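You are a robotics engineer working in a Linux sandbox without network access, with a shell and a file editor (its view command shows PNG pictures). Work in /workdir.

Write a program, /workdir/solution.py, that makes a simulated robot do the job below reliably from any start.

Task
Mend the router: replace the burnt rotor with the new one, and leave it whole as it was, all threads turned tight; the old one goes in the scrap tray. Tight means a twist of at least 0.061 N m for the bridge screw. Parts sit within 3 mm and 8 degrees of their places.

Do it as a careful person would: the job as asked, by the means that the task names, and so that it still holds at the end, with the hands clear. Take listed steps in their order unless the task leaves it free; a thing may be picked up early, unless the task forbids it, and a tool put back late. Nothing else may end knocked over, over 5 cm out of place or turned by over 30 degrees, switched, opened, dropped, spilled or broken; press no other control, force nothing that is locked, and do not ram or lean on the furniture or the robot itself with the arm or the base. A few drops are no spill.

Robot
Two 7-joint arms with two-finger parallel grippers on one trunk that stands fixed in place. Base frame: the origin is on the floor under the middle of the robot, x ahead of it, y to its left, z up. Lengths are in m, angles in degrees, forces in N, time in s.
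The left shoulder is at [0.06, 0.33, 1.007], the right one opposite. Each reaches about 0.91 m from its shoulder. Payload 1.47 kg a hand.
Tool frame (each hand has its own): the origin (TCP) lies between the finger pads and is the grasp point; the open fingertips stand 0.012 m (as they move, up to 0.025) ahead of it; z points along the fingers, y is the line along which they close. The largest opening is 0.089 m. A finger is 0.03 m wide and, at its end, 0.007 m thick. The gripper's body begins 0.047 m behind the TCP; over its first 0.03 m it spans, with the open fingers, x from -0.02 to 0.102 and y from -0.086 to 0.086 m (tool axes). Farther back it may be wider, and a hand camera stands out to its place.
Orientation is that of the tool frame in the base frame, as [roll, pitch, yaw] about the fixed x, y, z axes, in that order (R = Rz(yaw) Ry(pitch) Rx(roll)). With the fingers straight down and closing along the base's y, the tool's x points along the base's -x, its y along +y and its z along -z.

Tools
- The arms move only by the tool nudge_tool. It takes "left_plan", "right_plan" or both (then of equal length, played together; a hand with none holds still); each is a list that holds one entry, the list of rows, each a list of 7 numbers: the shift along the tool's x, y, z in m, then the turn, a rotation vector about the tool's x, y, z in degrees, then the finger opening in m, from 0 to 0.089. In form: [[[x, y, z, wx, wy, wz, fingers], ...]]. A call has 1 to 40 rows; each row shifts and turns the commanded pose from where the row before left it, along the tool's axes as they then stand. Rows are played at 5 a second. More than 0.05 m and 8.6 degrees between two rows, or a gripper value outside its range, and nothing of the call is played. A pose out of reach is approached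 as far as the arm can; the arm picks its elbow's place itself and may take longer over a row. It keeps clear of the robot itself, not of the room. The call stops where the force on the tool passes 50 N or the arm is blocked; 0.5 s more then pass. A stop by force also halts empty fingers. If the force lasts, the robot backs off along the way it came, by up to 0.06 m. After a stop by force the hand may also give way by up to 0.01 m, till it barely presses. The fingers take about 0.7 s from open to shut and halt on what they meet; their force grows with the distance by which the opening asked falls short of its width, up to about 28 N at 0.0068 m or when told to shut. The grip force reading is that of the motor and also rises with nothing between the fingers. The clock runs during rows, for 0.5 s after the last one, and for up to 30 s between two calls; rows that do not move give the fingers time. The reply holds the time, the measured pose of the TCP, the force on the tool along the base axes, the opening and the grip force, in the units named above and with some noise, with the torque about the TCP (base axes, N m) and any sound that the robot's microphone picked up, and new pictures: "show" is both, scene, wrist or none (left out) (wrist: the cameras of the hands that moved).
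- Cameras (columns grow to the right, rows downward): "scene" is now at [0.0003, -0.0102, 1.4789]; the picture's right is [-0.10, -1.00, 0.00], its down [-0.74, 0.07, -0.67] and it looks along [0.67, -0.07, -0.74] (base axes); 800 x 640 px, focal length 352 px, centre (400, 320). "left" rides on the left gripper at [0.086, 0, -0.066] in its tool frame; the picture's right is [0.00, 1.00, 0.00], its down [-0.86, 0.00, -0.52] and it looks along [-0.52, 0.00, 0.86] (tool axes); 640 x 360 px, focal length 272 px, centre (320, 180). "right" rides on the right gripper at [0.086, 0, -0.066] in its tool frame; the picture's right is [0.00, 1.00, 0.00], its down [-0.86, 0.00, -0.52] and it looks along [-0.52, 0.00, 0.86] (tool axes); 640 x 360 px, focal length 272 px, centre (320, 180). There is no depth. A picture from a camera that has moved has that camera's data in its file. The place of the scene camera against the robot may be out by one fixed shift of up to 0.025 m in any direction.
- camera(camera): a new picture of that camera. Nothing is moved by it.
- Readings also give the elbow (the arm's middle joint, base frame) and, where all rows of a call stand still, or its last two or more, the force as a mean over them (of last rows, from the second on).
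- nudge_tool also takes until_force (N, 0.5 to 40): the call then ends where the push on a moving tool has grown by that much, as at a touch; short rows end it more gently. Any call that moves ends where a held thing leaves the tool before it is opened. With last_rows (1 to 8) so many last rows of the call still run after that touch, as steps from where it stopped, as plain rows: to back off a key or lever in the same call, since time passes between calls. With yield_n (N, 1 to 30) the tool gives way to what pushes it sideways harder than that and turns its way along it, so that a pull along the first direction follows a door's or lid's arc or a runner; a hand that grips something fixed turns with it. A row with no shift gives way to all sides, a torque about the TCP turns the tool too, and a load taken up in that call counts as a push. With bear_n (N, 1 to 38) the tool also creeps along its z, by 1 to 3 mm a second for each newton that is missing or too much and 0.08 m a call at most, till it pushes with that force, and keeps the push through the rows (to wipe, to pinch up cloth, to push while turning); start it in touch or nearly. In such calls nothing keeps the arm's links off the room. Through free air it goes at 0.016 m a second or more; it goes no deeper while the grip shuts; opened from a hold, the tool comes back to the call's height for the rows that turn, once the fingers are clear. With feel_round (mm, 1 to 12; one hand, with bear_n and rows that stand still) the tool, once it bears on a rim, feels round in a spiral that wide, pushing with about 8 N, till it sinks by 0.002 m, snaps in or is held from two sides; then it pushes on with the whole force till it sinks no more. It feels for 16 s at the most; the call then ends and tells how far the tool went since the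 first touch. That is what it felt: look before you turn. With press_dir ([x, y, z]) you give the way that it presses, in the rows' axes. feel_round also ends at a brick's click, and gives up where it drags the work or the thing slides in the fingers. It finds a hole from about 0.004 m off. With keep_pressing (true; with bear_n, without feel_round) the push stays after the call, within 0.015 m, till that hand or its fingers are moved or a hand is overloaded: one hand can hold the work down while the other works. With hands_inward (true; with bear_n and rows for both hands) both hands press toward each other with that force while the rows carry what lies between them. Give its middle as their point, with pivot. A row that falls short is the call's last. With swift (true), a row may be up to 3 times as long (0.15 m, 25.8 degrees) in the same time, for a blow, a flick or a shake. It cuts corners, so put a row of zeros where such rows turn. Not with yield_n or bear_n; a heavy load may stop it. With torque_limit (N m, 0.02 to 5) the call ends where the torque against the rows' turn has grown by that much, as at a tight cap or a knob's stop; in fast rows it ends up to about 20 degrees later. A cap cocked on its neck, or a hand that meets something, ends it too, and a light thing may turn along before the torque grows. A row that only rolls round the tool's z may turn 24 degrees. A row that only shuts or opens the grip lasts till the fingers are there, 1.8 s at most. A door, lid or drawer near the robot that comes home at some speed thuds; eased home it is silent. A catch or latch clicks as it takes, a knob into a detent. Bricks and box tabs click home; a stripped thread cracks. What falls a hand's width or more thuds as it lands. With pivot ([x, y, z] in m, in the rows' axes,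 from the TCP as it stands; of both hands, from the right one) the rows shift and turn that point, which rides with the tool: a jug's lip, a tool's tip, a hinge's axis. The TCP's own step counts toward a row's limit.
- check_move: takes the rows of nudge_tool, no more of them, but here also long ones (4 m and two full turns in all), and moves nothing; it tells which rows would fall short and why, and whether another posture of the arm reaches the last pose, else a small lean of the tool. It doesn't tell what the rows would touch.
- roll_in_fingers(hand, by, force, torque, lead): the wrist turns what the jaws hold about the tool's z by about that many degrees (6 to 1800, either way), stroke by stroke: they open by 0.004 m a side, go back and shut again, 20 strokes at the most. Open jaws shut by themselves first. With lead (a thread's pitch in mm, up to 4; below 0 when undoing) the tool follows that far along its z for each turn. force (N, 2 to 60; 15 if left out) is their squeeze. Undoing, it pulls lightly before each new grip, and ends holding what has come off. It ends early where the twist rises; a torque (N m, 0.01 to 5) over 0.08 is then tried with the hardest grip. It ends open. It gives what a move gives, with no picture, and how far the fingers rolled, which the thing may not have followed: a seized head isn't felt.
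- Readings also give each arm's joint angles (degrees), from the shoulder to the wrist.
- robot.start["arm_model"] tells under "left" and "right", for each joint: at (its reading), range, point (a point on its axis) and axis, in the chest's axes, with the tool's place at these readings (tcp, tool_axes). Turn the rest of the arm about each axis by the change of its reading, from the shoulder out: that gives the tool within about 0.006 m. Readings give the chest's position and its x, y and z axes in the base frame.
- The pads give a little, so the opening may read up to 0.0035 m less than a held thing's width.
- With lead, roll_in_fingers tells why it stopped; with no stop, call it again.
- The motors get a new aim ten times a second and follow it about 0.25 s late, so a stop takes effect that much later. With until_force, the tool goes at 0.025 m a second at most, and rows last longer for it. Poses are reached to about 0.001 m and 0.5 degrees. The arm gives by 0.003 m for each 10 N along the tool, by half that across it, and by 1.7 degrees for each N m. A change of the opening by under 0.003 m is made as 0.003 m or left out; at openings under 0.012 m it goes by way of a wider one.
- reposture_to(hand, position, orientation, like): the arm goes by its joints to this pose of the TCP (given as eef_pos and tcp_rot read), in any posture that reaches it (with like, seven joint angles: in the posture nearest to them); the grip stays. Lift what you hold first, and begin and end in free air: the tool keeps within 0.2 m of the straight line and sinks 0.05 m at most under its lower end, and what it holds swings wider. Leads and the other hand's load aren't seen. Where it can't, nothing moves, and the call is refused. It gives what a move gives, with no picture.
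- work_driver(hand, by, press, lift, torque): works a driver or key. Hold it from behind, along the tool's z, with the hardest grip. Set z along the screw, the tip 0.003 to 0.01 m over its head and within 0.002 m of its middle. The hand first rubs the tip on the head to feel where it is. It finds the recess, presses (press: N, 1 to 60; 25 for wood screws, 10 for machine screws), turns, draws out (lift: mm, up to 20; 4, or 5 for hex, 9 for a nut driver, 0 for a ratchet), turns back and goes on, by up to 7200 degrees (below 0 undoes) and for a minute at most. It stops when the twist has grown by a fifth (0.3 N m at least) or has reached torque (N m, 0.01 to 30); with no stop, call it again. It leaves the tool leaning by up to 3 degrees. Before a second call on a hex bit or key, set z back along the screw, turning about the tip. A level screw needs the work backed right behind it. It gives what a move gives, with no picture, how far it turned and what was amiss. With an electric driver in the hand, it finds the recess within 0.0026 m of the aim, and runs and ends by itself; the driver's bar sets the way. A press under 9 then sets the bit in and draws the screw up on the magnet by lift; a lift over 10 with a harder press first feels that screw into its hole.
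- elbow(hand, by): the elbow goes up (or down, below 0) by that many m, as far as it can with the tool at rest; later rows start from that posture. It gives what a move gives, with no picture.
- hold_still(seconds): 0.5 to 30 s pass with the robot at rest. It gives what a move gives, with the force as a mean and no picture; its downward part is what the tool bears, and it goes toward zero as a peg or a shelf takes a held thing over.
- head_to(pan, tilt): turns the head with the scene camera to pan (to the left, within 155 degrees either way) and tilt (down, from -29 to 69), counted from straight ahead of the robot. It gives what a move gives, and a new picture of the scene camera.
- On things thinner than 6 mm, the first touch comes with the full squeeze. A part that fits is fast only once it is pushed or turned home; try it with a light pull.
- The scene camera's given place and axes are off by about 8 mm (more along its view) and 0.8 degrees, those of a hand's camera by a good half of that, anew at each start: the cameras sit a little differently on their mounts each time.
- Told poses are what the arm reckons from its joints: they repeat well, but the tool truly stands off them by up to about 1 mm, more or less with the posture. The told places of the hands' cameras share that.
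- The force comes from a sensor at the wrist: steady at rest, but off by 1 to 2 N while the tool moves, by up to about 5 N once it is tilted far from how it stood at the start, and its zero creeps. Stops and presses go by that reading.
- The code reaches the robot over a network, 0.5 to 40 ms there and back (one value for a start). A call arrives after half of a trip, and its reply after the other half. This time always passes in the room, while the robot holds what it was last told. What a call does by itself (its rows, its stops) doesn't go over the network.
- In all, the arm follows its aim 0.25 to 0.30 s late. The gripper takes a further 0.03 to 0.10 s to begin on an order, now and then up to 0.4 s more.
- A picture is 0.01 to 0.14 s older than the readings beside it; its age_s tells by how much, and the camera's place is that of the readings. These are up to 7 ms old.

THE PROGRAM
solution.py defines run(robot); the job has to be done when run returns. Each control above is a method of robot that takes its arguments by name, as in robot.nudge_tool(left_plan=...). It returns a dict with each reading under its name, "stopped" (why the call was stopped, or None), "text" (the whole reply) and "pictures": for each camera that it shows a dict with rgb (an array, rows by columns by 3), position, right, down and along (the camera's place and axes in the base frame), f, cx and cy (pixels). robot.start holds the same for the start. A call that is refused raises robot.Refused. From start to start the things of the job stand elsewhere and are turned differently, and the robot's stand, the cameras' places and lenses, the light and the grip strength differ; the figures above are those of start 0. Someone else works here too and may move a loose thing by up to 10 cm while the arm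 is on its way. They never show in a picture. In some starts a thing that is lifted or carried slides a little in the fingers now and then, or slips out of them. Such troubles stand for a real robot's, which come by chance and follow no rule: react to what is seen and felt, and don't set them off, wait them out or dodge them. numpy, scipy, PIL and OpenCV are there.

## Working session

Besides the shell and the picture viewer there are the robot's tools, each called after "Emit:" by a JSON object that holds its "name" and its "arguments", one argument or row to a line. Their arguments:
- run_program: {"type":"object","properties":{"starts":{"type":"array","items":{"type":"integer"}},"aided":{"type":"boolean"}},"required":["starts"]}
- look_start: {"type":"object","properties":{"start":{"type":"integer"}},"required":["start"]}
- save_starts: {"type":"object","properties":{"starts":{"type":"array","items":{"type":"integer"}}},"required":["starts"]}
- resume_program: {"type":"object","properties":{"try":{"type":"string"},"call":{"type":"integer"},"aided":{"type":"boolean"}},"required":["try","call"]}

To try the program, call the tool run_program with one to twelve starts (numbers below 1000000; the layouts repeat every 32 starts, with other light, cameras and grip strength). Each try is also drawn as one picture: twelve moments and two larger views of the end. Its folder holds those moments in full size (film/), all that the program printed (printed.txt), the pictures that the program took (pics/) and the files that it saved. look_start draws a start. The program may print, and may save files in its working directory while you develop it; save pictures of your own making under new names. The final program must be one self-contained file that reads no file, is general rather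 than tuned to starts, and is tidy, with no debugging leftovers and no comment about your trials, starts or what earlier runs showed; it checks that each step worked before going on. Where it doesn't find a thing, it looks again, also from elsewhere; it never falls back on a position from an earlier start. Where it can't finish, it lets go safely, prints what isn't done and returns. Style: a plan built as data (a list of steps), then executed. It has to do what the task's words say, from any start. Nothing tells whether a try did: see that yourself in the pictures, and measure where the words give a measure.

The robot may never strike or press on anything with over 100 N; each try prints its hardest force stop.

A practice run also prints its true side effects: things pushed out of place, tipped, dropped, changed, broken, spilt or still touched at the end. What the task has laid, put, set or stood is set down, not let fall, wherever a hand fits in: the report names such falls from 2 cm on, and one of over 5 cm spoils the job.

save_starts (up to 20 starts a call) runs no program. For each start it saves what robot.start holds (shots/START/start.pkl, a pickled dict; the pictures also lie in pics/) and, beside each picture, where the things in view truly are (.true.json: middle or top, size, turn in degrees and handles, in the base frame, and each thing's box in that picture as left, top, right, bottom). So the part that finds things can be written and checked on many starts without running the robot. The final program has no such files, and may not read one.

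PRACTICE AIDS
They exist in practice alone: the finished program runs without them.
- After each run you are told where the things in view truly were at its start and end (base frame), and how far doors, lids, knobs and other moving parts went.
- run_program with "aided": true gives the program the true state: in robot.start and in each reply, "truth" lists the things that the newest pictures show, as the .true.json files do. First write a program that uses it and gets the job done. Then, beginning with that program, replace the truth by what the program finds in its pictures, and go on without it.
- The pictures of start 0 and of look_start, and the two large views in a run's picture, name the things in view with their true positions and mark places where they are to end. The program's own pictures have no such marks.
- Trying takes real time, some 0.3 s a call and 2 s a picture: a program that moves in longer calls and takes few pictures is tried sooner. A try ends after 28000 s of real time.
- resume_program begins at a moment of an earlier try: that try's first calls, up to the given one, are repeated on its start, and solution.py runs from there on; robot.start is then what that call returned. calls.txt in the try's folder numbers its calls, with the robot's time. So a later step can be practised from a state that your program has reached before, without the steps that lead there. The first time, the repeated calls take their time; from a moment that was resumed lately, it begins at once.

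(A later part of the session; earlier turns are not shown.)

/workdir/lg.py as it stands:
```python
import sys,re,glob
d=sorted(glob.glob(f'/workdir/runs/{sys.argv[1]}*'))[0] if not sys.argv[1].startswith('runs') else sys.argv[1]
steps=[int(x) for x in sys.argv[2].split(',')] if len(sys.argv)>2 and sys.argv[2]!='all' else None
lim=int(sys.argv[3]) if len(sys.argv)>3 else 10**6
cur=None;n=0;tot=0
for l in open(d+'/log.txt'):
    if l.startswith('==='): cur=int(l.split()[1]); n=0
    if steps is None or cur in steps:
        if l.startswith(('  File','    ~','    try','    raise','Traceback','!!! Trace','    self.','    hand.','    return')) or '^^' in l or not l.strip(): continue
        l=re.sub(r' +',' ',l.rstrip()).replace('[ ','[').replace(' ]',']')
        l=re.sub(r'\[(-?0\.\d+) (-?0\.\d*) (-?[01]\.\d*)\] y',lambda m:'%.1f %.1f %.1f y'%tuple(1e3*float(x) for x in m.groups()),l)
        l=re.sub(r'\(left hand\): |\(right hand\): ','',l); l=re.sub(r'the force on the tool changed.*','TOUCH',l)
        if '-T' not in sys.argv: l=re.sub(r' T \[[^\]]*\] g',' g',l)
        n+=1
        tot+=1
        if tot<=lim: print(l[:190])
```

```bash
cd /workdir && cp -r src old/src_051 && python lg.py 051_start43 8 2000 | grep -E "LOCATED|evidence|T burnt|T new rotor|T router cap|!!!|DROP|find burnt" | cut -c1-130 | head -40; ls runs/051_start43/p08* | head -12 | tr '\n' ' '
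```

```text
 T burnt rotor [(0.648, -0.006, 0.817, -81.0, 1)]
 T burnt rotor [(0.648, -0.006, 0.813, -81.0, 1)]
 T burnt rotor [(0.649, -0.007, 0.893, -81.0, 0)]
 INJECTED DROP
 T new rotor [(0.494, 0.022, 0.758, -139.0, 90)]
 T burnt rotor [(0.551, -0.116, 0.758, 157.0, 90)]
!!! Trouble('the burnt rotor has slipped from the fingers')
 find burnt rotor ('[515.28 20.62 739.90 | 0.00 0.00 0.97]', 'support 0.14') 4.9s
 find burnt rotor ('[526.12 -171.95 758.90 | 23.57 114.48 114.48]', 'support 0.33') 10.5s
 evidence 0.33 [550. -117. 759.] tilt 90
 evidence 0.35 [550. -117. 758.] tilt 88
 evidence 0.35 [550. -117. 758.] tilt 88
 find burnt rotor None 5.2s
 find burnt rotor ('[526.04 -171.97 758.90 | 23.58 114.47 114.47]', 'support 0.28') 10.0s
 evidence 0.28 [550. -117. 759.] tilt 90
 evidence 0.30 [550. -117. 758.] tilt 88
 evidence 0.31 [550. -117. 758.] tilt 88
 find burnt rotor None 4.9s
 find burnt rotor ('[526.05 -171.61 758.90 | 23.65 114.42 114.42]', 'support 0.32') 10.0s
 evidence 0.32 [550. -117. 759.] tilt 90
 evidence 0.32 [549. -117. 758.] tilt 88
 evidence 0.32 [549. -117. 758.] tilt 88
 find burnt rotor None 4.8s
 find burnt rotor ('[526.01 -171.51 758.90 | 23.66 114.42 114.42]', 'support 0.29') 9.3s
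 evidence 0.29 [550. -117. 759.] tilt 90
 evidence 0.29 [550. -117. 758.] tilt 89
 evidence 0.29 [550. -117. 758.] tilt 89
 find burnt rotor None 5.2s
 find burnt rotor ('[525.64 -172.28 758.90 | 23.79 114.34 114.34]', 'support 0.28') 9.4s
 evidence 0.28 [549. -118. 759.] tilt 90
 evidence 0.27 [549. -117. 758.] tilt 89
 evidence 0.27 [549. -117. 758.] tilt 88
 find burnt rotor None 5.0s
 find burnt rotor ('[525.92 -171.79 758.90 | 23.65 114.43 114.43]', 'support 0.27') 9.7s
 evidence 0.27 [550. -117. 759.] tilt 90
 evidence 0.29 [550. -117. 758.] tilt 89
 evidence 0.30 [550. -117. 758.] tilt 88
 find burnt rotor ('[465.98 -488.24 739.90 | 0.00 0.00 0.59]', 'support 0.15') 4.4s
 find burnt rotor ('[525.63 -172.43 758.90 | 23.46 114.55 114.55]', 'support 0.38') 9.2s
 evidence 0.38 [549. -118. 759.] tilt 90
runs/051_start43/p08_026.pkl runs/051_start43/p08_027.pkl runs/051_start43/p08_028.pkl runs/051_start43/p08_029.pkl runs/051_start43/p08_030.pkl runs/051_start43/p08_031.pkl runs/051_start43/p08_032.pkl runs/051_start43/p08_033.pkl runs/051_start43/p08_034.pkl runs/051_start43/p08_035.pkl runs/051_start43/p08_036.pkl runs/051_start43/p08_037.pkl Traceback (most recent call last):
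  File "/workdir/lg.py", line 16, in <module>
    if tot<=lim: print(l[:190])
                 ~~~~~^^^^^^^^^
BrokenPipeError: [Errno 32] Broken pipe
```

```bash
cd /workdir && python lg.py 051_start44 10 2000 | grep -vE "evidence|picture|look_round|find |support|bridge screw" | cut -c1-170 | head -42
```

```text
=== 10 put the brush ring on (call 171, t 586)
 172 591.0 travel.move l n19 551.0 110.2 950.0 y192 l-30 e [-0.4 0.3 0.] F [0. 0.9 0.6] g 0.0804 J[40 1 -11 127 -35 33 67]
 174 592.9 pick_up.move l n6 550.8 110.1 809.6 y192 l-30 e [-0.6 0.2 -0.3] F [-0.2 1. 0.7] g 0.0804
 176 594.2 pick_up.move l n3 550.7 109.8 806.7 y192 l-30 e [-0.7 -0.1 -0.2] F [0. 0.8 0.7] g 0.0804
 177 597.4 grasp.feel l n13 551.5 109.9 770.9 y192 l-30 e [0.1 0. 0.2] F [-0.2 1. 0.8] g 0.0804
 178 599.0 grasp.fingers l n4 552.4 107.3 777.2 y192 l-30 e [1. -2.6 6.5] F [0. 0.9 1.] g 0.012 2 the held thing left the tool; the comman
 T brush ring [(0.564, 0.109, 0.751, -80.0, 0)]
!!! Trouble('stopped in row 2 the held thing left the tool; the commanded pose is now the measured one')
 179 600.3 let_go.fingers l n4 553.3 107.2 777.5 y191 l-30 e [0.9 -0.1 0.3] F [0.1 0.8 0.9] g 0.0204
 180 602.9 back_off.feel l n10 552.9 107.7 816.9 y191 l-30 e [0.5 0.4 -0.3] F [-0.1 0.7 0.4] g 0.0204
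 181 610.7 gather.move l n36 380.1 150.3 1079.7 y0 l0 e [0.1 0.3 -0.3] F [-0.1 -0.3 -0.1] g 0.0204 J[70 -26 -32 119 -14 84 -138]
 182 611.9 reposture l [0.38 0.1498 1.08] J [49 -23 -16 120 -6 82 -145] E [0.03 0.39 1.3]
=== 10 put the brush ring on (call 182, t 612)
 LOCATED brush ring d 0 tilt 0 true (0.564, 0.109, 0.751, -80.0, 0)
 191 659.2 travel.move l n37 564.3 109.1 950.2 y10 l0 e [0.3 0.1 0.2] F [0. -0.3 0.] g 0.0796 J[26 16 -3 99 1 65 -147]
 193 661.1 pick_up.move l n6 563.9 109.7 809.2 y10 l0 e [-0.1 0.7 0.] F [0.1 -0.4 0.] g 0.0796
 195 662.4 pick_up.move l n3 564.0 109.4 806.2 y10 l0 e [-0. 0.4 0.] F [0.2 -0.5 0.] g 0.0796
 196 665.5 grasp.feel l n13 563.6 109.7 769.4 y10 l0 e [-0.4 0.7 -0.6] F [-0.1 -0.5 0.3] g 0.0796
 197 666.9 grasp.fingers l n4 564.3 109.6 773.3 y10 l0 e [0.3 0.6 3.3] F [-0.5 -0.6 1.3] g 0.012 1 the force on the tool passed its limit a
 T brush ring [(0.564, 0.11, 0.751, -80.0, 0)]
!!! Trouble('stopped in row 1 the force on the tool passed its limit at 50 N (the readings are from after the stop); the commanded pose is now the measured one')
 198 668.3 let_go.fingers l n4 564.4 109.7 773.4 y10 l0 e [0.1 0.1 0.1] F [-0.1 -0.3 0.4] g 0.0199
 T brush ring [(0.564, 0.109, 0.751, -80.0, 0)]
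 199 670.9 back_off.feel l n10 564.8 109.5 813.3 y10 l0 e [0.5 -0.1 0.] F [-0.1 -0.4 0.1] g 0.0199
 200 674.3 gather.move l n14 379.5 150.6 1079.6 y0 l0 e [-0.5 0.6 -0.4] F [0.1 -0.8 -0.1] g 0.0199 J[30 -22 -1 120 0 82 -150]
 201 675.4 reposture l [0.3799 0.1494 1.08] J [49 -23 -16 120 -6 82 -144] E [0.03 0.39 1.3]
=== 10 put the brush ring on (call 201, t 675)
 LOCATED brush ring d 0 tilt 0 true (0.564, 0.109, 0.751, -80.0, 0)
 210 723.5 travel.move l n37 556.9 109.0 949.8 y10 l30 e [0. 1.2 -0.2] F [0.1 0.3 0.5] g 0.08 J[36 2 -8 126 -34 32 -116]
 212 725.3 pick_up.move l n6 557.3 108.9 809.4 y10 l30 e [0.4 1.1 -0.5] F [0.2 0.2 0.4] g 0.08
 214 726.6 pick_up.move l n3 557.1 108.9 806.8 y10 l30 e [0.2 1.1 -0.1] F [0.3 0.3 0.4] g 0.08
 215 729.8 grasp.feel l n13 557.0 108.6 770.6 y10 l30 e [0.1 0.8 -0.1] F [0.3 0.4 0.4] g 0.08
 216 731.6 grasp.fingers l n4 556.8 108.6 770.5 y10 l30 e [-0.1 0.8 -0.2] F [0.3 0.4 0.5] g 0.0564
 T brush ring [(0.564, 0.11, 0.751, -80.0, 0)]
 GRASP brush ring [9.23 0.00 30.45 | -110.46 -110.46 29.50] mount [0.45 0.02 -1.40 | 0.00 -0.00 -0.00]
 218 735.1 lift.feel l n14 556.7 108.3 810.6 y10 l30 e [-0.2 0.5 -0.1] F [0.1 0.5 -0.2] g 0.0564
 T brush ring [(0.564, 0.11, 0.791, -80.0, 0)]
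 219 740.1 travel.move l n20 505.7 116.0 805.3 y99 l30 e [0.1 1.3 -0.7] F [1.9 -0.5 -1.5] g 0.0564 J[48 33 -15 101 -15 68 -40]
 T brush ring [(0.505, 0.124, 0.786, 9.0, 0)]
 HELD brush ring change [-0.00 0.01 -0.56 | 0.16 -0.00 0.00]
 221 741.2 put_down.move l n2 505.1 115.4 795.4 y99 l30 e [-0.5 0.7 -0.1] F [1.9 -0.5 -1.4] g 0.0564
 T brush ring [(0.504, 0.123, 0.776, 9.0, 0)]
```

```bash
cd /workdir && wc -l src/*.py && cat build.py && cat src/a_base.py
```

```text
  243 src/a_base.py
  239 src/b_vision.py
  208 src/c_hand.py
  804 src/d_job.py
 1494 total
"""build.py final | build.py [last=N] [resume=RUN:STEP] [extra=file]"""
import sys,glob,base64,re
src=''.join(open(f).read() for f in sorted(glob.glob('/workdir/src/*.py')))
o=dict(a.split('=') for a in sys.argv[1:] if '=' in a)
if 'final' not in sys.argv:
    first,blob=0,None
    if 'resume' in o:
        run,step=o['resume'].split(':'); first=int(o.get('first',step)); d=sorted(glob.glob(f'/workdir/runs/{run}*'))[0]
        blob=base64.b64encode(open(f'{d}/s{int(step):02d}.pk','rb').read())
        print(d,[l for l in open(d+'/log.txt') if l.startswith(f'=== {step} ')][0])
    if 'extra' in o: src+='\n\n'+open(o['extra']).read()
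    src+=open('/workdir/harness.py').read()+f'_FIRST,_LAST,_RESUME={first},{o.get("last")},{blob!r}\n'+'_SYNC=%r\n'%o.get('sync')+'_DROPS=%r\n_AUTO=%s\n_FEST=%s\n'%({int(k.split(':')[0]):int(k.split(':')[1]) for k in o.get('drop','').split(',') if k},o.get('auto'),o.get('fest'))
open('/workdir/solution.py','w').write(src)
compile(src,'solution.py','exec')
"""Mends the router: swaps its burnt rotor for the new one and builds it up again.

The left hand takes the router apart and puts it together; the right hand tightens the bridge
screws with the hex driver. Shapes are in millimetres, everything else in metres and degrees.
A frame is a 4 x 4 matrix; a hand's pose is [x, y, z, yaw, lean].
"""
from contextlib import suppress
from dataclasses import dataclass
from itertools import islice, product
from typing import NamedTuple

import cv2
import numpy as np
from scipy.ndimage import map_coordinates, maximum_filter
from scipy.spatial.transform import Rotation


class Trouble(Exception):
    """A step did not work out."""


class OutOfReach(Trouble):
    """An arm fell short of its goal."""


# ---------------------------------------------------------------- geometry

MM = 0.001
UP = np.array([0.0, 0.0, 1.0])
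LEVEL = np.array([1.0, 1.0, 0.0])
SAME = np.eye(4)


def heading(yaw):
    return np.array([np.cos(np.radians(yaw)), np.sin(np.radians(yaw)), 0.0])


def bearing(vector):
    return np.degrees(np.arctan2(vector[1], vector[0]))


def nearest(angle, to, period=360):
    return angle + period * round((to - angle) / period)


def within(value, bounds, margin=0):
    return bounds[0] + margin < value < bounds[1] - margin


def frame(point=(0, 0, 0), turn=(0, 0, 0)):
    """The frame at a point, turned by a rotation vector."""
    matrix = np.eye(4)
    matrix[:3, :3] = cv2.Rodrigues(np.radians(np.array(turn, float)))[0]
    matrix[:3, 3] = point
    return matrix


def upright(point, yaw=0.0):
    return frame(point, yaw * UP)


def apply(matrix, points):
    return np.asarray(points, float) @ matrix[:3, :3].T + matrix[:3, 3]


def origin(matrix):
    return matrix[:3, 3].copy()


def yaw_of(matrix, near=160, period=360):
    return nearest(bearing(matrix[:3, 1]) - 90, near, period)


def tilt_of(matrix):
    return np.degrees(np.arccos(np.clip(matrix[2, 2], -1, 1)))


def toppled(matrix):
    return tilt_of(matrix) > 40


def inverse(matrix):
    return np.linalg.inv(matrix)


def moved(place, change, about):
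    """The place after a change that is given in a frame riding with it."""
    return place @ about @ change @ inverse(about)


def pose(point, yaw, lean=0.0):
    """Fingers down at lean 0; the camera sits behind the yaw's heading, a lean tips the fingers along it."""
    return np.array([*point, yaw, lean], float)


def raised(goal, height):
    return goal + np.r_[height * UP, 0, 0]


def tool_frame(goal):
    return upright(goal[:3], goal[3]) @ frame(turn=(0, 180 - goal[4], 0))


def pose_with(local, point, yaw, lean=0.0):
    """The pose that brings a point of the tool frame to a point in the room."""
    return pose(point - apply(tool_frame(pose((0, 0, 0), yaw, lean)), local), yaw, lean)


# ---------------------------------------------------------------- the things

def box(half_x, half_y, bottom, top, x=0, y=0, corner=0.3):
    return corner, x, y, half_x, half_y, bottom, top


def cylinder(radius, bottom, top, x=0, y=0):
    return box(radius, radius, bottom, top, x, y, radius)


def lifted(shape, height):
    return [(*solid[:5], solid[5] + height, solid[6] + height) for solid in shape]


def circle(radius, count=8):
    return [radius * heading(360 * i / count)[:2] for i in range(count)]


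def lying(along, height, tilt=90, spin=0):
    """The frame of a toppled thing, with the point of its axis that is so far along at a height over the origin."""
    return frame(height * MM * UP, (tilt, 0, 0)) @ upright(-along * MM * UP, spin)


BOTH = (-1, 1)
STANDING = (-70, 40)      # the hand's leans between which it can stand a thing on the bench


@dataclass(eq=False)
class Thing:
    """Its frame has the origin at its foot, and y along the line on which the fingers close on it."""
    name: str
    shape: list
    marks: list          # (colour, weight, height, spots): what it looks like from afar
    radius: float
    contrast: float = 1.0          # how well its edges show
    vivid: float = 0.7             # how well its colours show
    period: int = 0      # turn after which it looks the same; 0 if it is round
    postures: tuple = (SAME,)      # its frame over the bench as it stands, and as it lies when it has toppled
    seat: float = 0.0    # height of its foot over the bench when it is in its place
    grip: float = 0.0    # height of the grip over its foot
    other_grips: tuple = ()        # where else it can be taken when it has toppled
    depth: float = 0.0   # how far ahead of the TCP the pads take it
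    width: float = 0.0
    leans: tuple = (-10, 10)       # between which the hand can put it in
    pull: float = 10.0   # N that it may take to lift it
    entry: float = 0.0   # height over its seat from which on it can catch
    guided: float = 0.0  # height over its seat under which it is guided, and may be pushed
    home: float = 0.003  # height over its seat under which nothing else can stop it

    @property
    def height(self):
        return max(solid[6] for solid in self.shape) * MM

    @property
    def perches(self):
        """Its postures when it has fallen on the housing."""
        return [lying(self.height / MM / 2, height, tilt) for height in range(88, 150, 8) for tilt in (0, 22, 45, 68, 90)]

    def middle(self, place):
        return apply(place, self.height / 2 * UP)

    def width_for(self, place, way):
        """How wide it is between fingers that take it this way."""
        askew = self.period and abs(heading(way.yaw + 90) @ place[:3, 1]) < 0.99
        return 2 * self.radius if askew or way.grip in self.other_grips else self.width

    def turned_like(self, place, former):
        """Of the frames in which it looks the same, the one that is turned least from a former one."""
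        yaw = yaw_of(place, yaw_of(former), self.period) if self.period else yaw_of(former)
        return place if toppled(place) else place @ frame(turn=(yaw - yaw_of(place)) * UP)


SCREW_SPAN = 0.023
BASE = ([box(61.7, 50, 0, 7.2, corner=5), cylinder(41, 7.2, 30.3), cylinder(32.9, 30.3, 78)]
        + [cylinder(4.1, 7.7, 8.7, 52 * i, 40 * j) for i in BOTH for j in BOTH])
HOUSING = BASE + [box(8, 10, 7.2, 30.3, 0, -45), cylinder(29.1, 78, 83)] + [cylinder(5.1, 83, 112, 23 * i) for i in BOTH]
ROTOR_SHAPE = [cylinder(3.9, 0, 119), cylinder(12, 18, 29), cylinder(17.1, 29, 67), cylinder(13.7, 67, 69),
               cylinder(11.3, 83, 99.3)]
ROTOR = dict(radius=0.018, seat=0.010, grip=0.091, other_grips=(0.048, 0.03), depth=0.017, width=0.0228, pull=8,
             entry=0.074, guided=0.06, home=0.007)

CAP = Thing('cap', [cylinder(32.9, 0.6, 51.5), cylinder(30, 51.5, 57.7), cylinder(20, 57.7, 73.6)],
            [('green', 1, 20, circle(24)), ('green', 1, 60, circle(14)), ('green', -1, 40, circle(70))],
            radius=0.034, postures=(SAME, lying(35, 33), lying(37, 37, 124), lying(37, 37, 180)), seat=0.078, grip=0.030, depth=0.010, width=0.066, pull=30,
            entry=0.052, guided=0.02, home=0.015)
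BRIDGE = Thing('bridge', [box(28.1, 9.2, 6, 13.3, corner=6), cylinder(11.9, 6, 22.4), cylinder(9.4, 22.4, 22.4),
                          cylinder(4.3, 22.4, 22.4)],
               [('grey', 1, 22, circle(8)), ('bench', -1, 13, [(x, y) for x in (-24, -16, 16, 24) for y in (-5, 5)]),
                ('bench', 1, 8, circle(48))],
               radius=0.028, period=180, postures=(SAME, lying(11, 11, 76)), seat=0.107, grip=0.014, depth=0.016,
               width=0.024, pull=18, entry=0.018)
RING = Thing('brush ring', [cylinder(28.9, 0, 9.5), cylinder(14.7, 9.5, 9.5)]
             + [box(5.9, 7.1, 9.5, 22.2, 0, 21 * i) for i in BOTH],
             [('grey', 1, 9, [(15 * i, 15 * j) for i in BOTH for j in BOTH]), ('brass', 1, 21, [(0, -21), (0, 21)]),
              ('bench', 0.5, 5, circle(50))],
             radius=0.03, period=180, postures=(SAME, lying(11, 11, 180), lying(11, 13, 148, 90)), seat=0.084, grip=0.016, depth=0.0145, width=0.056,
             entry=0.028, guided=0.0255, home=0.008)
NEW_ROTOR = Thing('new rotor', ROTOR_SHAPE,
                  [('copper', 1, 73, circle(5, 4)), ('copper', 1, 92, circle(5, 4)), ('copper', 0.5, 24, circle(5, 4)),
                   ('bench', -0.5, 48, circle(5, 4)), ('copper', -1, 85, circle(40))],
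                  vivid=0.35, postures=(SAME, lying(58, 17)), leans=STANDING, **ROTOR)
OLD_ROTOR = Thing('burnt rotor', ROTOR_SHAPE,
                  [('black', 1, height, circle(5, 4)) for height in (24, 46, 70, 92)]
                  + [('black', -1, height, circle(30)) for height in (5, 58, 111)],
                  contrast=0.7, vivid=0.8, postures=(SAME, lying(58, 19)), leans=(-110, 110), **ROTOR)
ROTORS = NEW_ROTOR, OLD_ROTOR
DRIVER = Thing('driver', [cylinder(2, 0, 46), cylinder(9.5, 46, 52), cylinder(12, 52, 101.5), cylinder(9.5, 101.5, 107.5)],
               [('yellow', 1, 60, circle(5, 4)), ('yellow', 1, 100, circle(5, 4)), ('yellow', -1, 80, circle(35))],
               radius=0.014, postures=(frame(0.014 * UP), lying(80, 12)), seat=0.014, grip=0.084, other_grips=(0.064,), depth=0.008,
               width=0.025, leans=(-65, -15), entry=0.032, guided=0.04, home=0.015)
TRAY = Thing('scrap tray', [box(84, 44, 0, 28, corner=6)],
             [('red', 1, 16, [(x, y) for x in range(-72, 73, 24) for y in (-32, 0, 32)]),
              ('red', -1, 16, [(x, 62 * i) for x in (-60, 0, 60) for i in BOTH] + [(-102, 0), (102, 0)])],
             radius=0.095, period=180)
BODY = Thing('housing', HOUSING, [], radius=0.045)
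RACK = Thing('rack', [box(12, 13, 14, 46), box(54, 15, 0, 14, 32)], [], radius=0.055)
ROUTER = Thing('router', BASE + lifted(CAP.shape, CAP.seat / MM),
               [('green', 1, 115, circle(18)), ('blue', 1, 7, [(x * i, 36 * j) for x in (44, 54) for i in BOTH for j in BOTH]),
                ('blue', -0.5, 7, [(x, 62 * j) for x in (-45, 45) for j in BOTH]), ('green', -1, 115, circle(70))],
               radius=0.045, period=180)

# Middle and spread of log(red / green), log(blue / green) and log(green), counted from the bench's.
COLOURS = {
    'bench': ((0, 0, 0), (0.08, 0.07, 0.7)),
    'green': ((-0.03, -0.5, 0), (0.13, 0.2, 0.9)),
    'blue': ((-0.03, 0.32, -0.35), (0.13, 0.12, 0.7)),
    'red': ((1.1, 0.04, -0.75), (0.35, 0.17, 0.9)),
    'copper': ((0.69, -0.41, -0.4), (0.24, 0.2, 0.9)),
    'brass': ((0.48, -0.58, -0.1), (0.17, 0.2, 0.8)),
    'yellow': ((0.52, -1.2, -0.1), (0.25, 0.4, 0.9)),
    'grey': ((0.21, 0.1, 0.2), (0.09, 0.11, 0.7)),
    'black': ((0.29, 0.08, -0.95), (0.2, 0.15, 0.75)),
}
```

```bash
cd /workdir && cat src/b_vision.py
```

```text
# ---------------------------------------------------------------- seeing

def hidden(shape, points, eye, skin=0.2):
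    """Which points the shape hides from the eye, all in the shape's frame."""
    rays = eye - points + 1e-9
    out = np.zeros(len(points), bool)
    for corner, x, y, half_x, half_y, bottom, top in shape:
        if top > bottom:
            starts = points - (x, y, (bottom + top) / 2)
            half = np.array([half_x, half_y, (top - bottom) / 2]) - skin
            near, far = np.sort([(-half - starts) / rays, (half - starts) / rays], axis=0)
            near, far = np.maximum(near.max(1), 0), far.min(1)
            hit = near < far
            probes = starts[hit, :2] + np.linspace(near[hit], far[hit], 12)[..., None] * rays[hit, :2]
            beyond = np.maximum(np.abs(probes) - (half_x - corner, half_y - corner), 0)
            out[hit] |= np.linalg.norm(beyond, axis=2).min(0) < corner - skin
    return out


def outline(shape, eye, gap=1.5):
    """Points and tangents of the shape's edges that the eye sees, in the shape's frame."""
    angles = (np.arange(65) + 0.5) * np.pi / 32
    normals = np.c_[np.cos(angles), np.sin(angles)]
    lines = []
    for corner, x, y, half_x, half_y, bottom, top in shape:
        rim = (x, y) + np.sign(normals) * (half_x - corner, half_y - corner) + corner * normals
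        front = ((eye[:2] - rim) * normals).sum(1) > 0
        sides = ((rim[1:] + rim[:-1]) / 2)[front[1:] != front[:-1]]
        run = np.r_[0, np.linalg.norm(np.diff(rim, axis=0), axis=1).cumsum()]
        marks = np.linspace(0, run[-1], max(16, int(run[-1] / gap)))
        rim = np.c_[np.interp(marks, run, rim[:, 0]), np.interp(marks, run, rim[:, 1])]
        lines += [np.c_[rim, np.full(len(rim), z)] for z in {bottom, top}]
        lines += [np.linspace((*side, bottom), (*side, top), int((top - bottom) / gap) + 1) for side in sides]
    points = np.vstack([(line[1:] + line[:-1]) / 2 for line in lines])
    tangents = np.vstack([line[1:] - line[:-1] for line in lines])
    seen = ~hidden(shape, points, eye)
    return points[seen], tangents[seen]


def sample(image, pixels):
    """The image's channels at the pixels; NaN outside it."""
    spots = pixels.reshape(-1, 2)[:, ::-1].T
    channels = [map_coordinates(image[..., c], spots, order=1, cval=np.nan) for c in range(image.shape[2])]
    return np.stack(channels, -1).reshape(*pixels.shape[:-1], image.shape[2])


class Picture:
    """A hand camera's picture. The mount is the camera's true frame in its told one, shared by its pictures."""

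    def __init__(self, shot, mount, screens):
        self.rgb, self.mount, self.screens = shot['rgb'], mount, screens
        self.told = frame(shot['position'])
        self.told[:3, :3] = Rotation.from_matrix(np.array([shot['right'], shot['down'], shot['along']]).T).as_matrix()
        self.focal, self.middle = shot['f'], np.array([shot['cx'], shot['cy']]) - 0.5
        rgb = self.rgb.astype(np.float32)
        self.smooth = cv2.GaussianBlur(np.sqrt(rgb + 4), (0, 0), 0.7)
        dx, dy = (cv2.Sobel(cv2.GaussianBlur(self.smooth, (0, 0), 0.8), -1, *order) / 8 for order in ((1, 0), (0, 1)))
        xx, yy, xy = (dx * dx).sum(2), (dy * dy).sum(2), (dx * dy).sum(2)
        self.grain = np.dstack([xx - yy, 2 * xy]) / (xx + yy + 0.06)[..., None]
        red, green, blue = cv2.split(np.log(cv2.GaussianBlur(rgb, (0, 0), 0.8) + 6))
        tint = np.dstack([red - green, blue - green, green])
        bench = (tint[..., 0] < -0.1) & (np.abs(tint[..., 1] + 0.15) < 0.25)
        self.tint = tint - (np.median(tint[bench], 0) if bench.any() else (-0.2, -0.15, 5))

    @property
    def eye(self):
        return origin(self.told @ self.mount)

    def project(self, points, mount=None):
        local = apply(inverse(self.told @ (self.mount if mount is None else mount)), points)
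        return local[:, :2] / np.maximum(local[:, 2:], MM) * self.focal + self.middle

    def shows(self, points):
        """Which points lie in the picture and behind nothing that is known."""
        pixels = self.project(points)
        shown = ((pixels > 3) & (pixels < np.array(self.rgb.shape[1::-1]) - 4)).all(1)
        for shape, place in self.screens:
            local = inverse(place)
            shown[shown] = ~hidden(shape, apply(local, points[shown]) / MM, apply(local, self.eye) / MM)
        return shown

    def likeness(self, colour, points):
        """How well the points' pixels have the colour, from 0 to 1; NaN where they are not shown."""
        middle, spread = COLOURS[colour]
        off = (((sample(self.tint, self.project(points)) - middle) / spread) ** 2).sum(1)
        return np.where(self.shows(points), np.exp(-off ** 2 / 8), np.nan)

    def contour(self, shape, place):
        """The shape's visible edge points (m, in its frame), with their pixels and normals."""
        points, tangents = outline(shape, apply(inverse(place), self.eye) / MM)
        shown = self.shows(apply(place, points * MM))
        points, tangents = points[shown] * MM, tangents[shown] * MM
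        pixels = self.project(apply(place, points))
        along = self.project(apply(place, points + 0.1 * tangents)) - pixels
        return points, pixels, along[:, ::-1] * (1, -1) / (np.linalg.norm(along, axis=1, keepdims=True) + 1e-9)

    def best_shift(self, pixels, normals, reach):
        """The shift of a contour that lays it best on the picture's edges, and the support that it has there."""
        shifts = np.array(list(product(range(-reach, reach + 1), repeat=2)))
        stride = len(pixels) // 400 + 1
        spots = np.round(pixels[::stride]).astype(int) + shifts[:, None]
        spots = np.clip(spots, 0, np.array(self.rgb.shape[1::-1]) - 1)
        nx, ny = normals[::stride].T
        support = np.einsum('spc,pc->s', self.grain[spots[..., 1], spots[..., 0]], np.c_[nx * nx - ny * ny, 2 * nx * ny])
        return shifts[support.argmax()], support.max() * stride

    def nearest_edges(self, pixels, normals, reach):
        """For each contour pixel the edge next to it along its normal, and a weight for that edge's strength."""
        steps = np.arange(-reach - 1, reach + 1.1, 0.5)
        profile = sample(self.smooth, pixels[:, None] + steps[:, None] * normals[:, None])
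        slope = np.nan_to_num(np.linalg.norm(profile[:, 2:] - profile[:, :-2], axis=2))
        steps, before, top, after = steps[2:-2], slope[:, :-2], slope[:, 1:-1], slope[:, 2:]
        peaks = np.where((top > before) & (top >= after), top, 0)
        best = np.arange(len(peaks)), (np.sqrt(peaks) * np.exp(-(steps / reach) ** 2)).argmax(1)
        offset = steps[best[1]] + 0.25 * (after - before)[best] / np.maximum((2 * top - before - after)[best], 1e-6)
        return pixels + np.clip(offset, -reach, reach)[:, None] * normals, np.clip(peaks[best] / 0.6 - 0.3, 0, 1)


def support(shape, place, pictures, reach=0):
    """The share of the shape's visible contour that lies on edges of the pictures."""
    contours = [(picture, *picture.contour(shape, place)[1:]) for picture in pictures]
    found = sum(picture.best_shift(pixels, normals, reach)[1] for picture, pixels, normals in contours)
    return found / (sum(len(pixels) for _, pixels, _ in contours) + 30)


def fit(shape, place, pictures, slack, reach=8, about=SAME, mount_slack=(0,) * 6):
    """Lays a shape's contour on the pictures' edges and returns its frame.

    slack is how far it may be off along (mm) and round (degrees) the axes of the frame about, which rides with it.
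    With mount_slack the camera's mount is put right, too.
    """
    slack = np.r_[slack, mount_slack]
    mount, first_mount = pictures[0].mount, pictures[0].mount.copy()
    free = np.eye(12)[slack > 0] * slack

    def frames(change):
        x = change @ free
        return moved(place, frame(x[:3] * MM, x[3:6]), about), first_mount @ frame(x[6:9] * MM, x[9:])

    def misses(change):
        laid, mounted = frames(change)
        return np.concatenate([((picture.project(apply(laid, points), mounted) - edges) * normals).sum(1) * weights
                               for picture, points, normals, edges, weights in matches])

    change = np.zeros(len(free))
    for wide, narrow in ((reach, 4), (reach // 2, 3), (0, 3), (0, 2), (0, 2)):
        matches = []
        for picture in pictures:
            points, pixels, normals = picture.contour(shape, frames(change)[0])
            shift = picture.best_shift(pixels, normals, wide)[0]
            matches.append((picture, points, normals, *picture.nearest_edges(pixels + shift, normals, narrow)))
        miss = misses(change)
        slopes = np.array([(misses(change + 1e-3 * unit) - miss) / 1e-3 for unit in np.eye(len(free))]).T
        step = np.zeros(len(free))
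        for scale in (wide + narrow, narrow, *[narrow / 5] * 5):
            weighted = slopes.T * 0.5 / (1 + ((miss + slopes @ step) / scale) ** 2)
            step = -np.linalg.solve(weighted @ slopes + np.eye(len(free)), weighted @ miss + change)
        change = change + step
        mount[:] = frames(change)[1]
    return frames(change)[0]


def best_of(shape, guesses, pictures, reach):
    return max(guesses, key=lambda place: support(shape, place, pictures, reach))


CELL = 0.004


def mark_points(height, spots):
    return np.array([(x, y, height) for x, y in spots]) * MM


def colour_map(colour, pictures, grid):
    """How well the pictures agree on a colour at each point of a grid."""
    seen = np.array([picture.likeness(colour, grid.reshape(-1, 3)) for picture in pictures])
    return (np.nansum(seen, 0) / (np.isfinite(seen).sum(0) + 0.3)).reshape(grid.shape[:2])


def bench_grid(middle, half):
    ticks = np.arange(-half, half, CELL)
    return np.stack(np.meshgrid(ticks, ticks, [0.0], indexing='ij'), -1)[:, :, 0] + middle


def tinge(thing, place, pictures):
    """How well the pictures show a thing's own colours at a frame, from 0 to 1."""
    seen = np.array([likeness for colour, weight, height, spots in thing.marks if weight >= 1 and colour != 'bench'
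                     for picture in pictures for likeness in picture.likeness(colour, apply(place, mark_points(height, spots)))])
    return np.nansum(seen) / (np.isfinite(seen).sum() + 2)


def colour_peaks(thing, pictures, grid, allowed, postures):
    """The frames on a grid at which a thing's marks have their colours best, as (score, frame, posture)."""
    layers, peaks, total = {}, [], sum(max(mark[1], 0) for mark in thing.marks)
    for posture in postures:
        for yaw in np.arange(0, 360 if abs(posture[2, 2]) < 0.999 else thing.period or 1, 7.5):
            stance, score = upright((0, 0, 0), yaw) @ posture, np.zeros(grid.shape[:2])
            for colour, weight, height, spots in thing.marks:
                for i, j, level in np.round(apply(stance, mark_points(height, spots)) / CELL).astype(int):
                    if (colour, level) not in layers:
                        layers[colour, level] = colour_map(colour, pictures, grid + level * CELL * UP)
                    score += weight / total / len(spots) * np.roll(layers[colour, level], (-i, -j), (0, 1))
            cells = np.argwhere(allowed & (score == maximum_filter(score, 9)) & (score > 0.25))
            peaks += [(score[i, j], frame(grid[i, j]) @ stance, posture) for i, j in cells]
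    return sorted(peaks, key=lambda peak: -peak[0])


def find(thing, pictures, middle, half, postures=(SAME,), earlier=()):
    """The frame of a thing that rests within half of middle, by its colours and then its edges; or None.

    With earlier pictures, it is looked for only over the bench, and what they show too is not taken for it.
    """
    grid, found = bench_grid(middle, half + 0.1), []
    allowed = np.abs(grid - middle).max(2) <= half
    if earlier:
        bench = (colour_map('bench', [*pictures, *earlier], grid) > 0.35).astype(np.uint8)
        allowed &= cv2.morphologyEx(bench, cv2.MORPH_CLOSE, np.ones((41, 41))) > 0
    peaks = colour_peaks(thing, pictures, grid, allowed, postures)
    fresh = (peak for peak in peaks if peak[0] > 0.55 * peaks[0][0] and tinge(thing, peak[1], earlier) < 0.4)
    ranked = sorted(islice(fresh, 360), key=lambda peak: -peak[0] * support(thing.shape, peak[1], pictures, 8))
    for score, guess, posture in ranked[:10]:
        place = fit(thing.shape, guess, pictures, (10, 10, 0, 0, 0, 10), about=inverse(posture))
        edges = support(thing.shape, place, pictures, 4)
        if edges > 0.2 * thing.contrast and tinge(thing, place, pictures) > thing.vivid / 2:
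            found.append((score * edges, place))
    return max(found, key=lambda entry: entry[0])[1] if found else None


def evidence(thing, place, pictures, earlier, router):
    """How well pictures bear out a frame; not at all if few show it, it dips into the bench or the sight is old."""
    underside = apply(place, outline(thing.shape, apply(inverse(place), origin(place) - UP) / MM)[0] * MM)
    views = sum(len(picture.contour(thing.shape, place)[0]) > 40 for picture in pictures)
    colour = tinge(thing, place, pictures)
    old = np.linalg.norm((thing.middle(place) - router)[:2]) > 0.06 and tinge(thing, place, earlier) > 0.6 * colour
    if views < 2 or underside[:, 2].min() < router[2] - 0.006 or old:
        return 0.0
    return support(thing.shape, place, pictures, 1) * min(colour / thing.vivid, 1)
```

```bash
cd /workdir && cat src/c_hand.py
```

```text
# ---------------------------------------------------------------- moving

WIDE, SHUT = 0.089, 0.0
FINGER = 0.025       # from the TCP to the tips of shut fingers
READY = pose((0.38, 0.15, 1.08), 0), (50, -22, -15, 119, -6, 83, -143)      # for the left hand, with its arm's joints
REST = pose((0.26, 0.44, 1.1), 90), (0, -40, -25, 135, -18, 87, -135)


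def finger_shape(opening):
    return [box(17, 14, -60, 27, 0, i * (opening / MM / 2 + 13)) for i in BOTH]


def hand_balls(opening):
    """Balls (x, y, z, radius; mm, tool frame) that cover the fingers, the gripper, its camera and the wrist."""
    half = opening / MM / 2
    return np.array([(x, i * (half + out), z, 9) for i in BOTH for x in (-7, 7) for z, out in ((17, 2), (0, 4))]
                    + [(0, i * (half + 14), -24, 18) for i in BOTH] + [(0, y, -56, 22) for y in range(-64, 65, 32)]
                    + [(x, 0, -68, 25) for x in (45, 80)] + [(0, 0, z, 55) for z in range(-260, -120, 40)])


def distance(shape, points):
    """How far the points are from a shape, in its frame."""
    gaps = []
    for corner, x, y, half_x, half_y, bottom, top in shape:
        beyond = np.maximum(np.abs(points[:, :2] - (x, y)) - (half_x - corner, half_y - corner), 0)
        aside = np.maximum(np.linalg.norm(beyond, axis=1) - corner, 0)
        gaps.append(np.hypot(aside, points[:, 2] - np.clip(points[:, 2], bottom, top)))
    return np.min(gaps, 0)


def pads_frame(thing, held):
    """In the tool's frame: midway between the pads, with z along the held thing and y along the closing line."""
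    foot, axis = origin(held), held[:3, 2]
    middle = foot + axis * (axis @ (thing.depth * UP - foot))
    return frame(middle * (1, 0, 1), (0, np.degrees(np.arctan2(axis[0], axis[2])), 0))


class Hand:
    """One arm. Rows count from the pose last commanded, so it keeps that pose: as goal and as the frame aim."""

    def __init__(self, robot, side):
        self.robot, self.side, self.reply = robot, side, robot.start
        sign = 1 if side == 'left' else -1
        self.shoulder = np.array([0.06, 0.33 * sign, 1.007])
        self.middle_yaw = 160 * sign
        self.mirror = np.array([1, sign, 1, sign, 1])
        self.mount = self.close_mount = np.eye(4)      # the camera's, for the bench and for the load
        self.load = self.held = None                   # the carried thing, and its frame in the tool's
        self.width = self.last_lean = 0.0              # the opening on the load, and the lean when it was last seen
        self.opening, self.heard = WIDE, ''
        self.goal = pose(self.position, self.middle_yaw + sign * self.read('joint angles')[6])
        self.resync()

    def read(self, name):
        return np.array(self.reply[f'{self.side}_{name}'], float)

    @property
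    def position(self):
        return self.read('eef_pos')

    @property
    def tool(self):
        return frame(self.position, Rotation.from_euler('xyz', self.read('tcp_rot'), True).as_rotvec(True))

    @property
    def carried(self):
        return self.tool @ self.held

    @property
    def resting(self):
        return np.linalg.norm(self.position - (REST[0] * self.mirror)[:3]) < 0.02

    @property
    def gripping(self):
        return abs(self.read('opening') - self.width) < 0.004

    @property
    def holds_well(self):
        """Whether the load is held as it has to be for its work."""
        square = not self.load.period or abs(self.held[1, 1]) > 0.98
        return square and abs(self.width - self.load.width) < 0.003 and within(self.upright_lean, self.load.leans)

    @property
    def balls(self):
        """The balls that cover the hand, and points all round its load."""
        rims = [mark_points(height, [(0, 0), *circle(self.load.radius / MM, 12)])
                for height in np.linspace(0, self.load.height / MM, 5)]
        return np.vstack([hand_balls(self.width + 0.02), np.pad(apply(self.held, np.vstack(rims)) / MM, ((0, 0), (0, 1)))])

    @property
    def upright_lean(self):
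        """The lean at which the load stands upright."""
        across, _, along = self.held[:3, 2]
        return np.degrees(np.arctan2(-across, -along))

    def carry_pose(self, point, yaw):
        """The pose that stands the load upright on a point."""
        return pose_with(origin(self.held), point, nearest(yaw, self.middle_yaw), self.upright_lean)

    def offset(self, place):
        """Where the load's foot is in a frame."""
        return origin(inverse(place) @ self.carried)

    def resync(self):
        self.aim = self.tool
        yaw, fingers = yaw_of(self.aim, self.goal[3]), self.aim[:3, 2]
        self.goal = pose(self.position, yaw, np.degrees(np.arctan2(fingers @ heading(yaw), -fingers[2])))

    def spare_reach(self, goal):
        """How much farther the arm could stretch at this pose."""
        x, y, z = apply(inverse(tool_frame(goal)), self.shoulder)
        return 0.645 - np.hypot(np.hypot(x, y) - 0.076, z + 0.247)

    def ease(self, goals):
        """Zero for poses well within the arm's reach and the wrist's turn and bend, and less the more they strain it."""
        spares = [(self.spare_reach(goal), (172 - abs(goal[3] - self.middle_yaw)) * MM,
                   0.1 * (0.65 - tool_frame(goal)[:3, 2] @ heading(bearing(self.shoulder - goal[:3])))) for goal in goals]
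        return 3 * min(np.min(spares) - 0.01, 0)

    def within_reach(self, goal, spare=0.0):
        """The pose, drawn in toward the shoulder as far as the reach asks for."""
        inward = np.r_[heading(bearing(self.shoulder - goal[:3])), 0, 0]
        poses = (goal + way * inward for way in np.arange(0, 0.4, MM))
        return next((near for near in poses if self.spare_reach(near) >= spare), goal)

    def row(self, goal, opening=None):
        self.goal = goal
        self.opening = self.opening if opening is None else opening
        step = inverse(self.aim) @ tool_frame(goal)
        shift, turn = origin(step).round(4), Rotation.from_matrix(step[:3, :3]).as_rotvec(True).round(2)
        self.aim = self.aim @ frame(shift, turn)
        return [*shift.tolist(), *turn.tolist(), float(self.opening)]

    def rows(self, goal, step):
        """Rows along the straight way to the goal, drawn in where it leaves the reach."""
        way = goal - self.goal
        count = int(np.linalg.norm(way[:3]) / step + np.linalg.norm(way[3:]) / 8.3 - 1e-6) + 1
        spare = min(self.spare_reach(self.goal), self.spare_reach(goal), 0.01) - MM
        return [self.row(self.within_reach(between, spare)) for between in np.linspace(self.goal, goal, count + 1)[1:]]

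    def call(self, control, **arguments):
        """Moves the arm by one of the robot's controls, and tells whether a touch that was asked for ended that."""
        try:
            self.reply = control(**arguments)
            stop = self.reply['stopped']
        except self.robot.Refused as refusal:
            stop = f'refused: {refusal}'
        self.heard += str(self.reply.get('heard') or '')
        if stop and 'as much as was asked' not in stop:
            self.resync()
            raise Trouble(stop)
        if self.load and not self.gripping:
            raise Trouble(f'the {self.load.name} has slipped from the fingers')
        return bool(stop)

    def play(self, rows, **options):
        return any(self.call(self.robot.nudge_tool, **{f'{self.side}_plan': [rows[first:first + 40]]}, **options)
                   for first in range(0, len(rows), 40))

    def reposture(self, goal, joints):
        goal = goal * self.mirror
        angles = Rotation.from_matrix(tool_frame(goal)[:3, :3]).as_euler('xyz', True)
        self.call(self.robot.reposture_to, hand=self.side, position=goal[:3].tolist(), orientation=angles.tolist(),
                  like=list(joints))
        self.goal = goal
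        self.resync()

    def move(self, *goals, step=0.04, still=1):
        for _ in range(2):
            rows = [row for goal in goals for row in self.rows(goal, step)]
            self.play(rows + [self.row(self.goal) for _ in range(still)])
            if np.linalg.norm(apply(self.tool - self.aim, 0.1 * np.eye(4, 3)), axis=1).max() < 0.004:
                return
            self.resync()
            goals = goals[-1:]
        raise OutOfReach(f'the {self.side} hand fell short of its goal')

    def settle(self):
        """At rest in free air, the readings take out what error has crept into the aim."""
        self.aim[:3, 3] += 0.3 * (self.position - origin(self.aim))

    def rise_to(self, goal):
        """The pose straight over the present one that is at least as high as the goal."""
        return self.within_reach(raised(self.goal, max(goal[2] - self.goal[2], 0)))

    def feel(self, rise, force, step=MM):
        """Goes straight up or down till the force has grown by so much, and tells whether it has."""
        touched = self.play(self.rows(raised(self.goal, rise), step), until_force=force)
        if touched:
            self.goal = raised(self.goal, self.position[2] - self.goal[2])
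            self.aim[2, 3] = self.goal[2]
        return touched

    def fingers(self, opening):
        """Opens or shuts the fingers and returns the opening that they reach."""
        self.play([self.row(self.goal, opening) for _ in range(4)])
        return self.read('opening')

    def let_go(self, gap=0.018):
        self.load = None
        self.fingers(min(self.read('opening') + gap, WIDE))

    def look(self, screens=(), mount=None):
        shot = self.robot.camera(camera=self.side)['pictures'][self.side]
        fingers = finger_shape(self.read('opening')), self.tool
        return Picture(shot, self.mount if mount is None else mount, [fingers, *screens])
```

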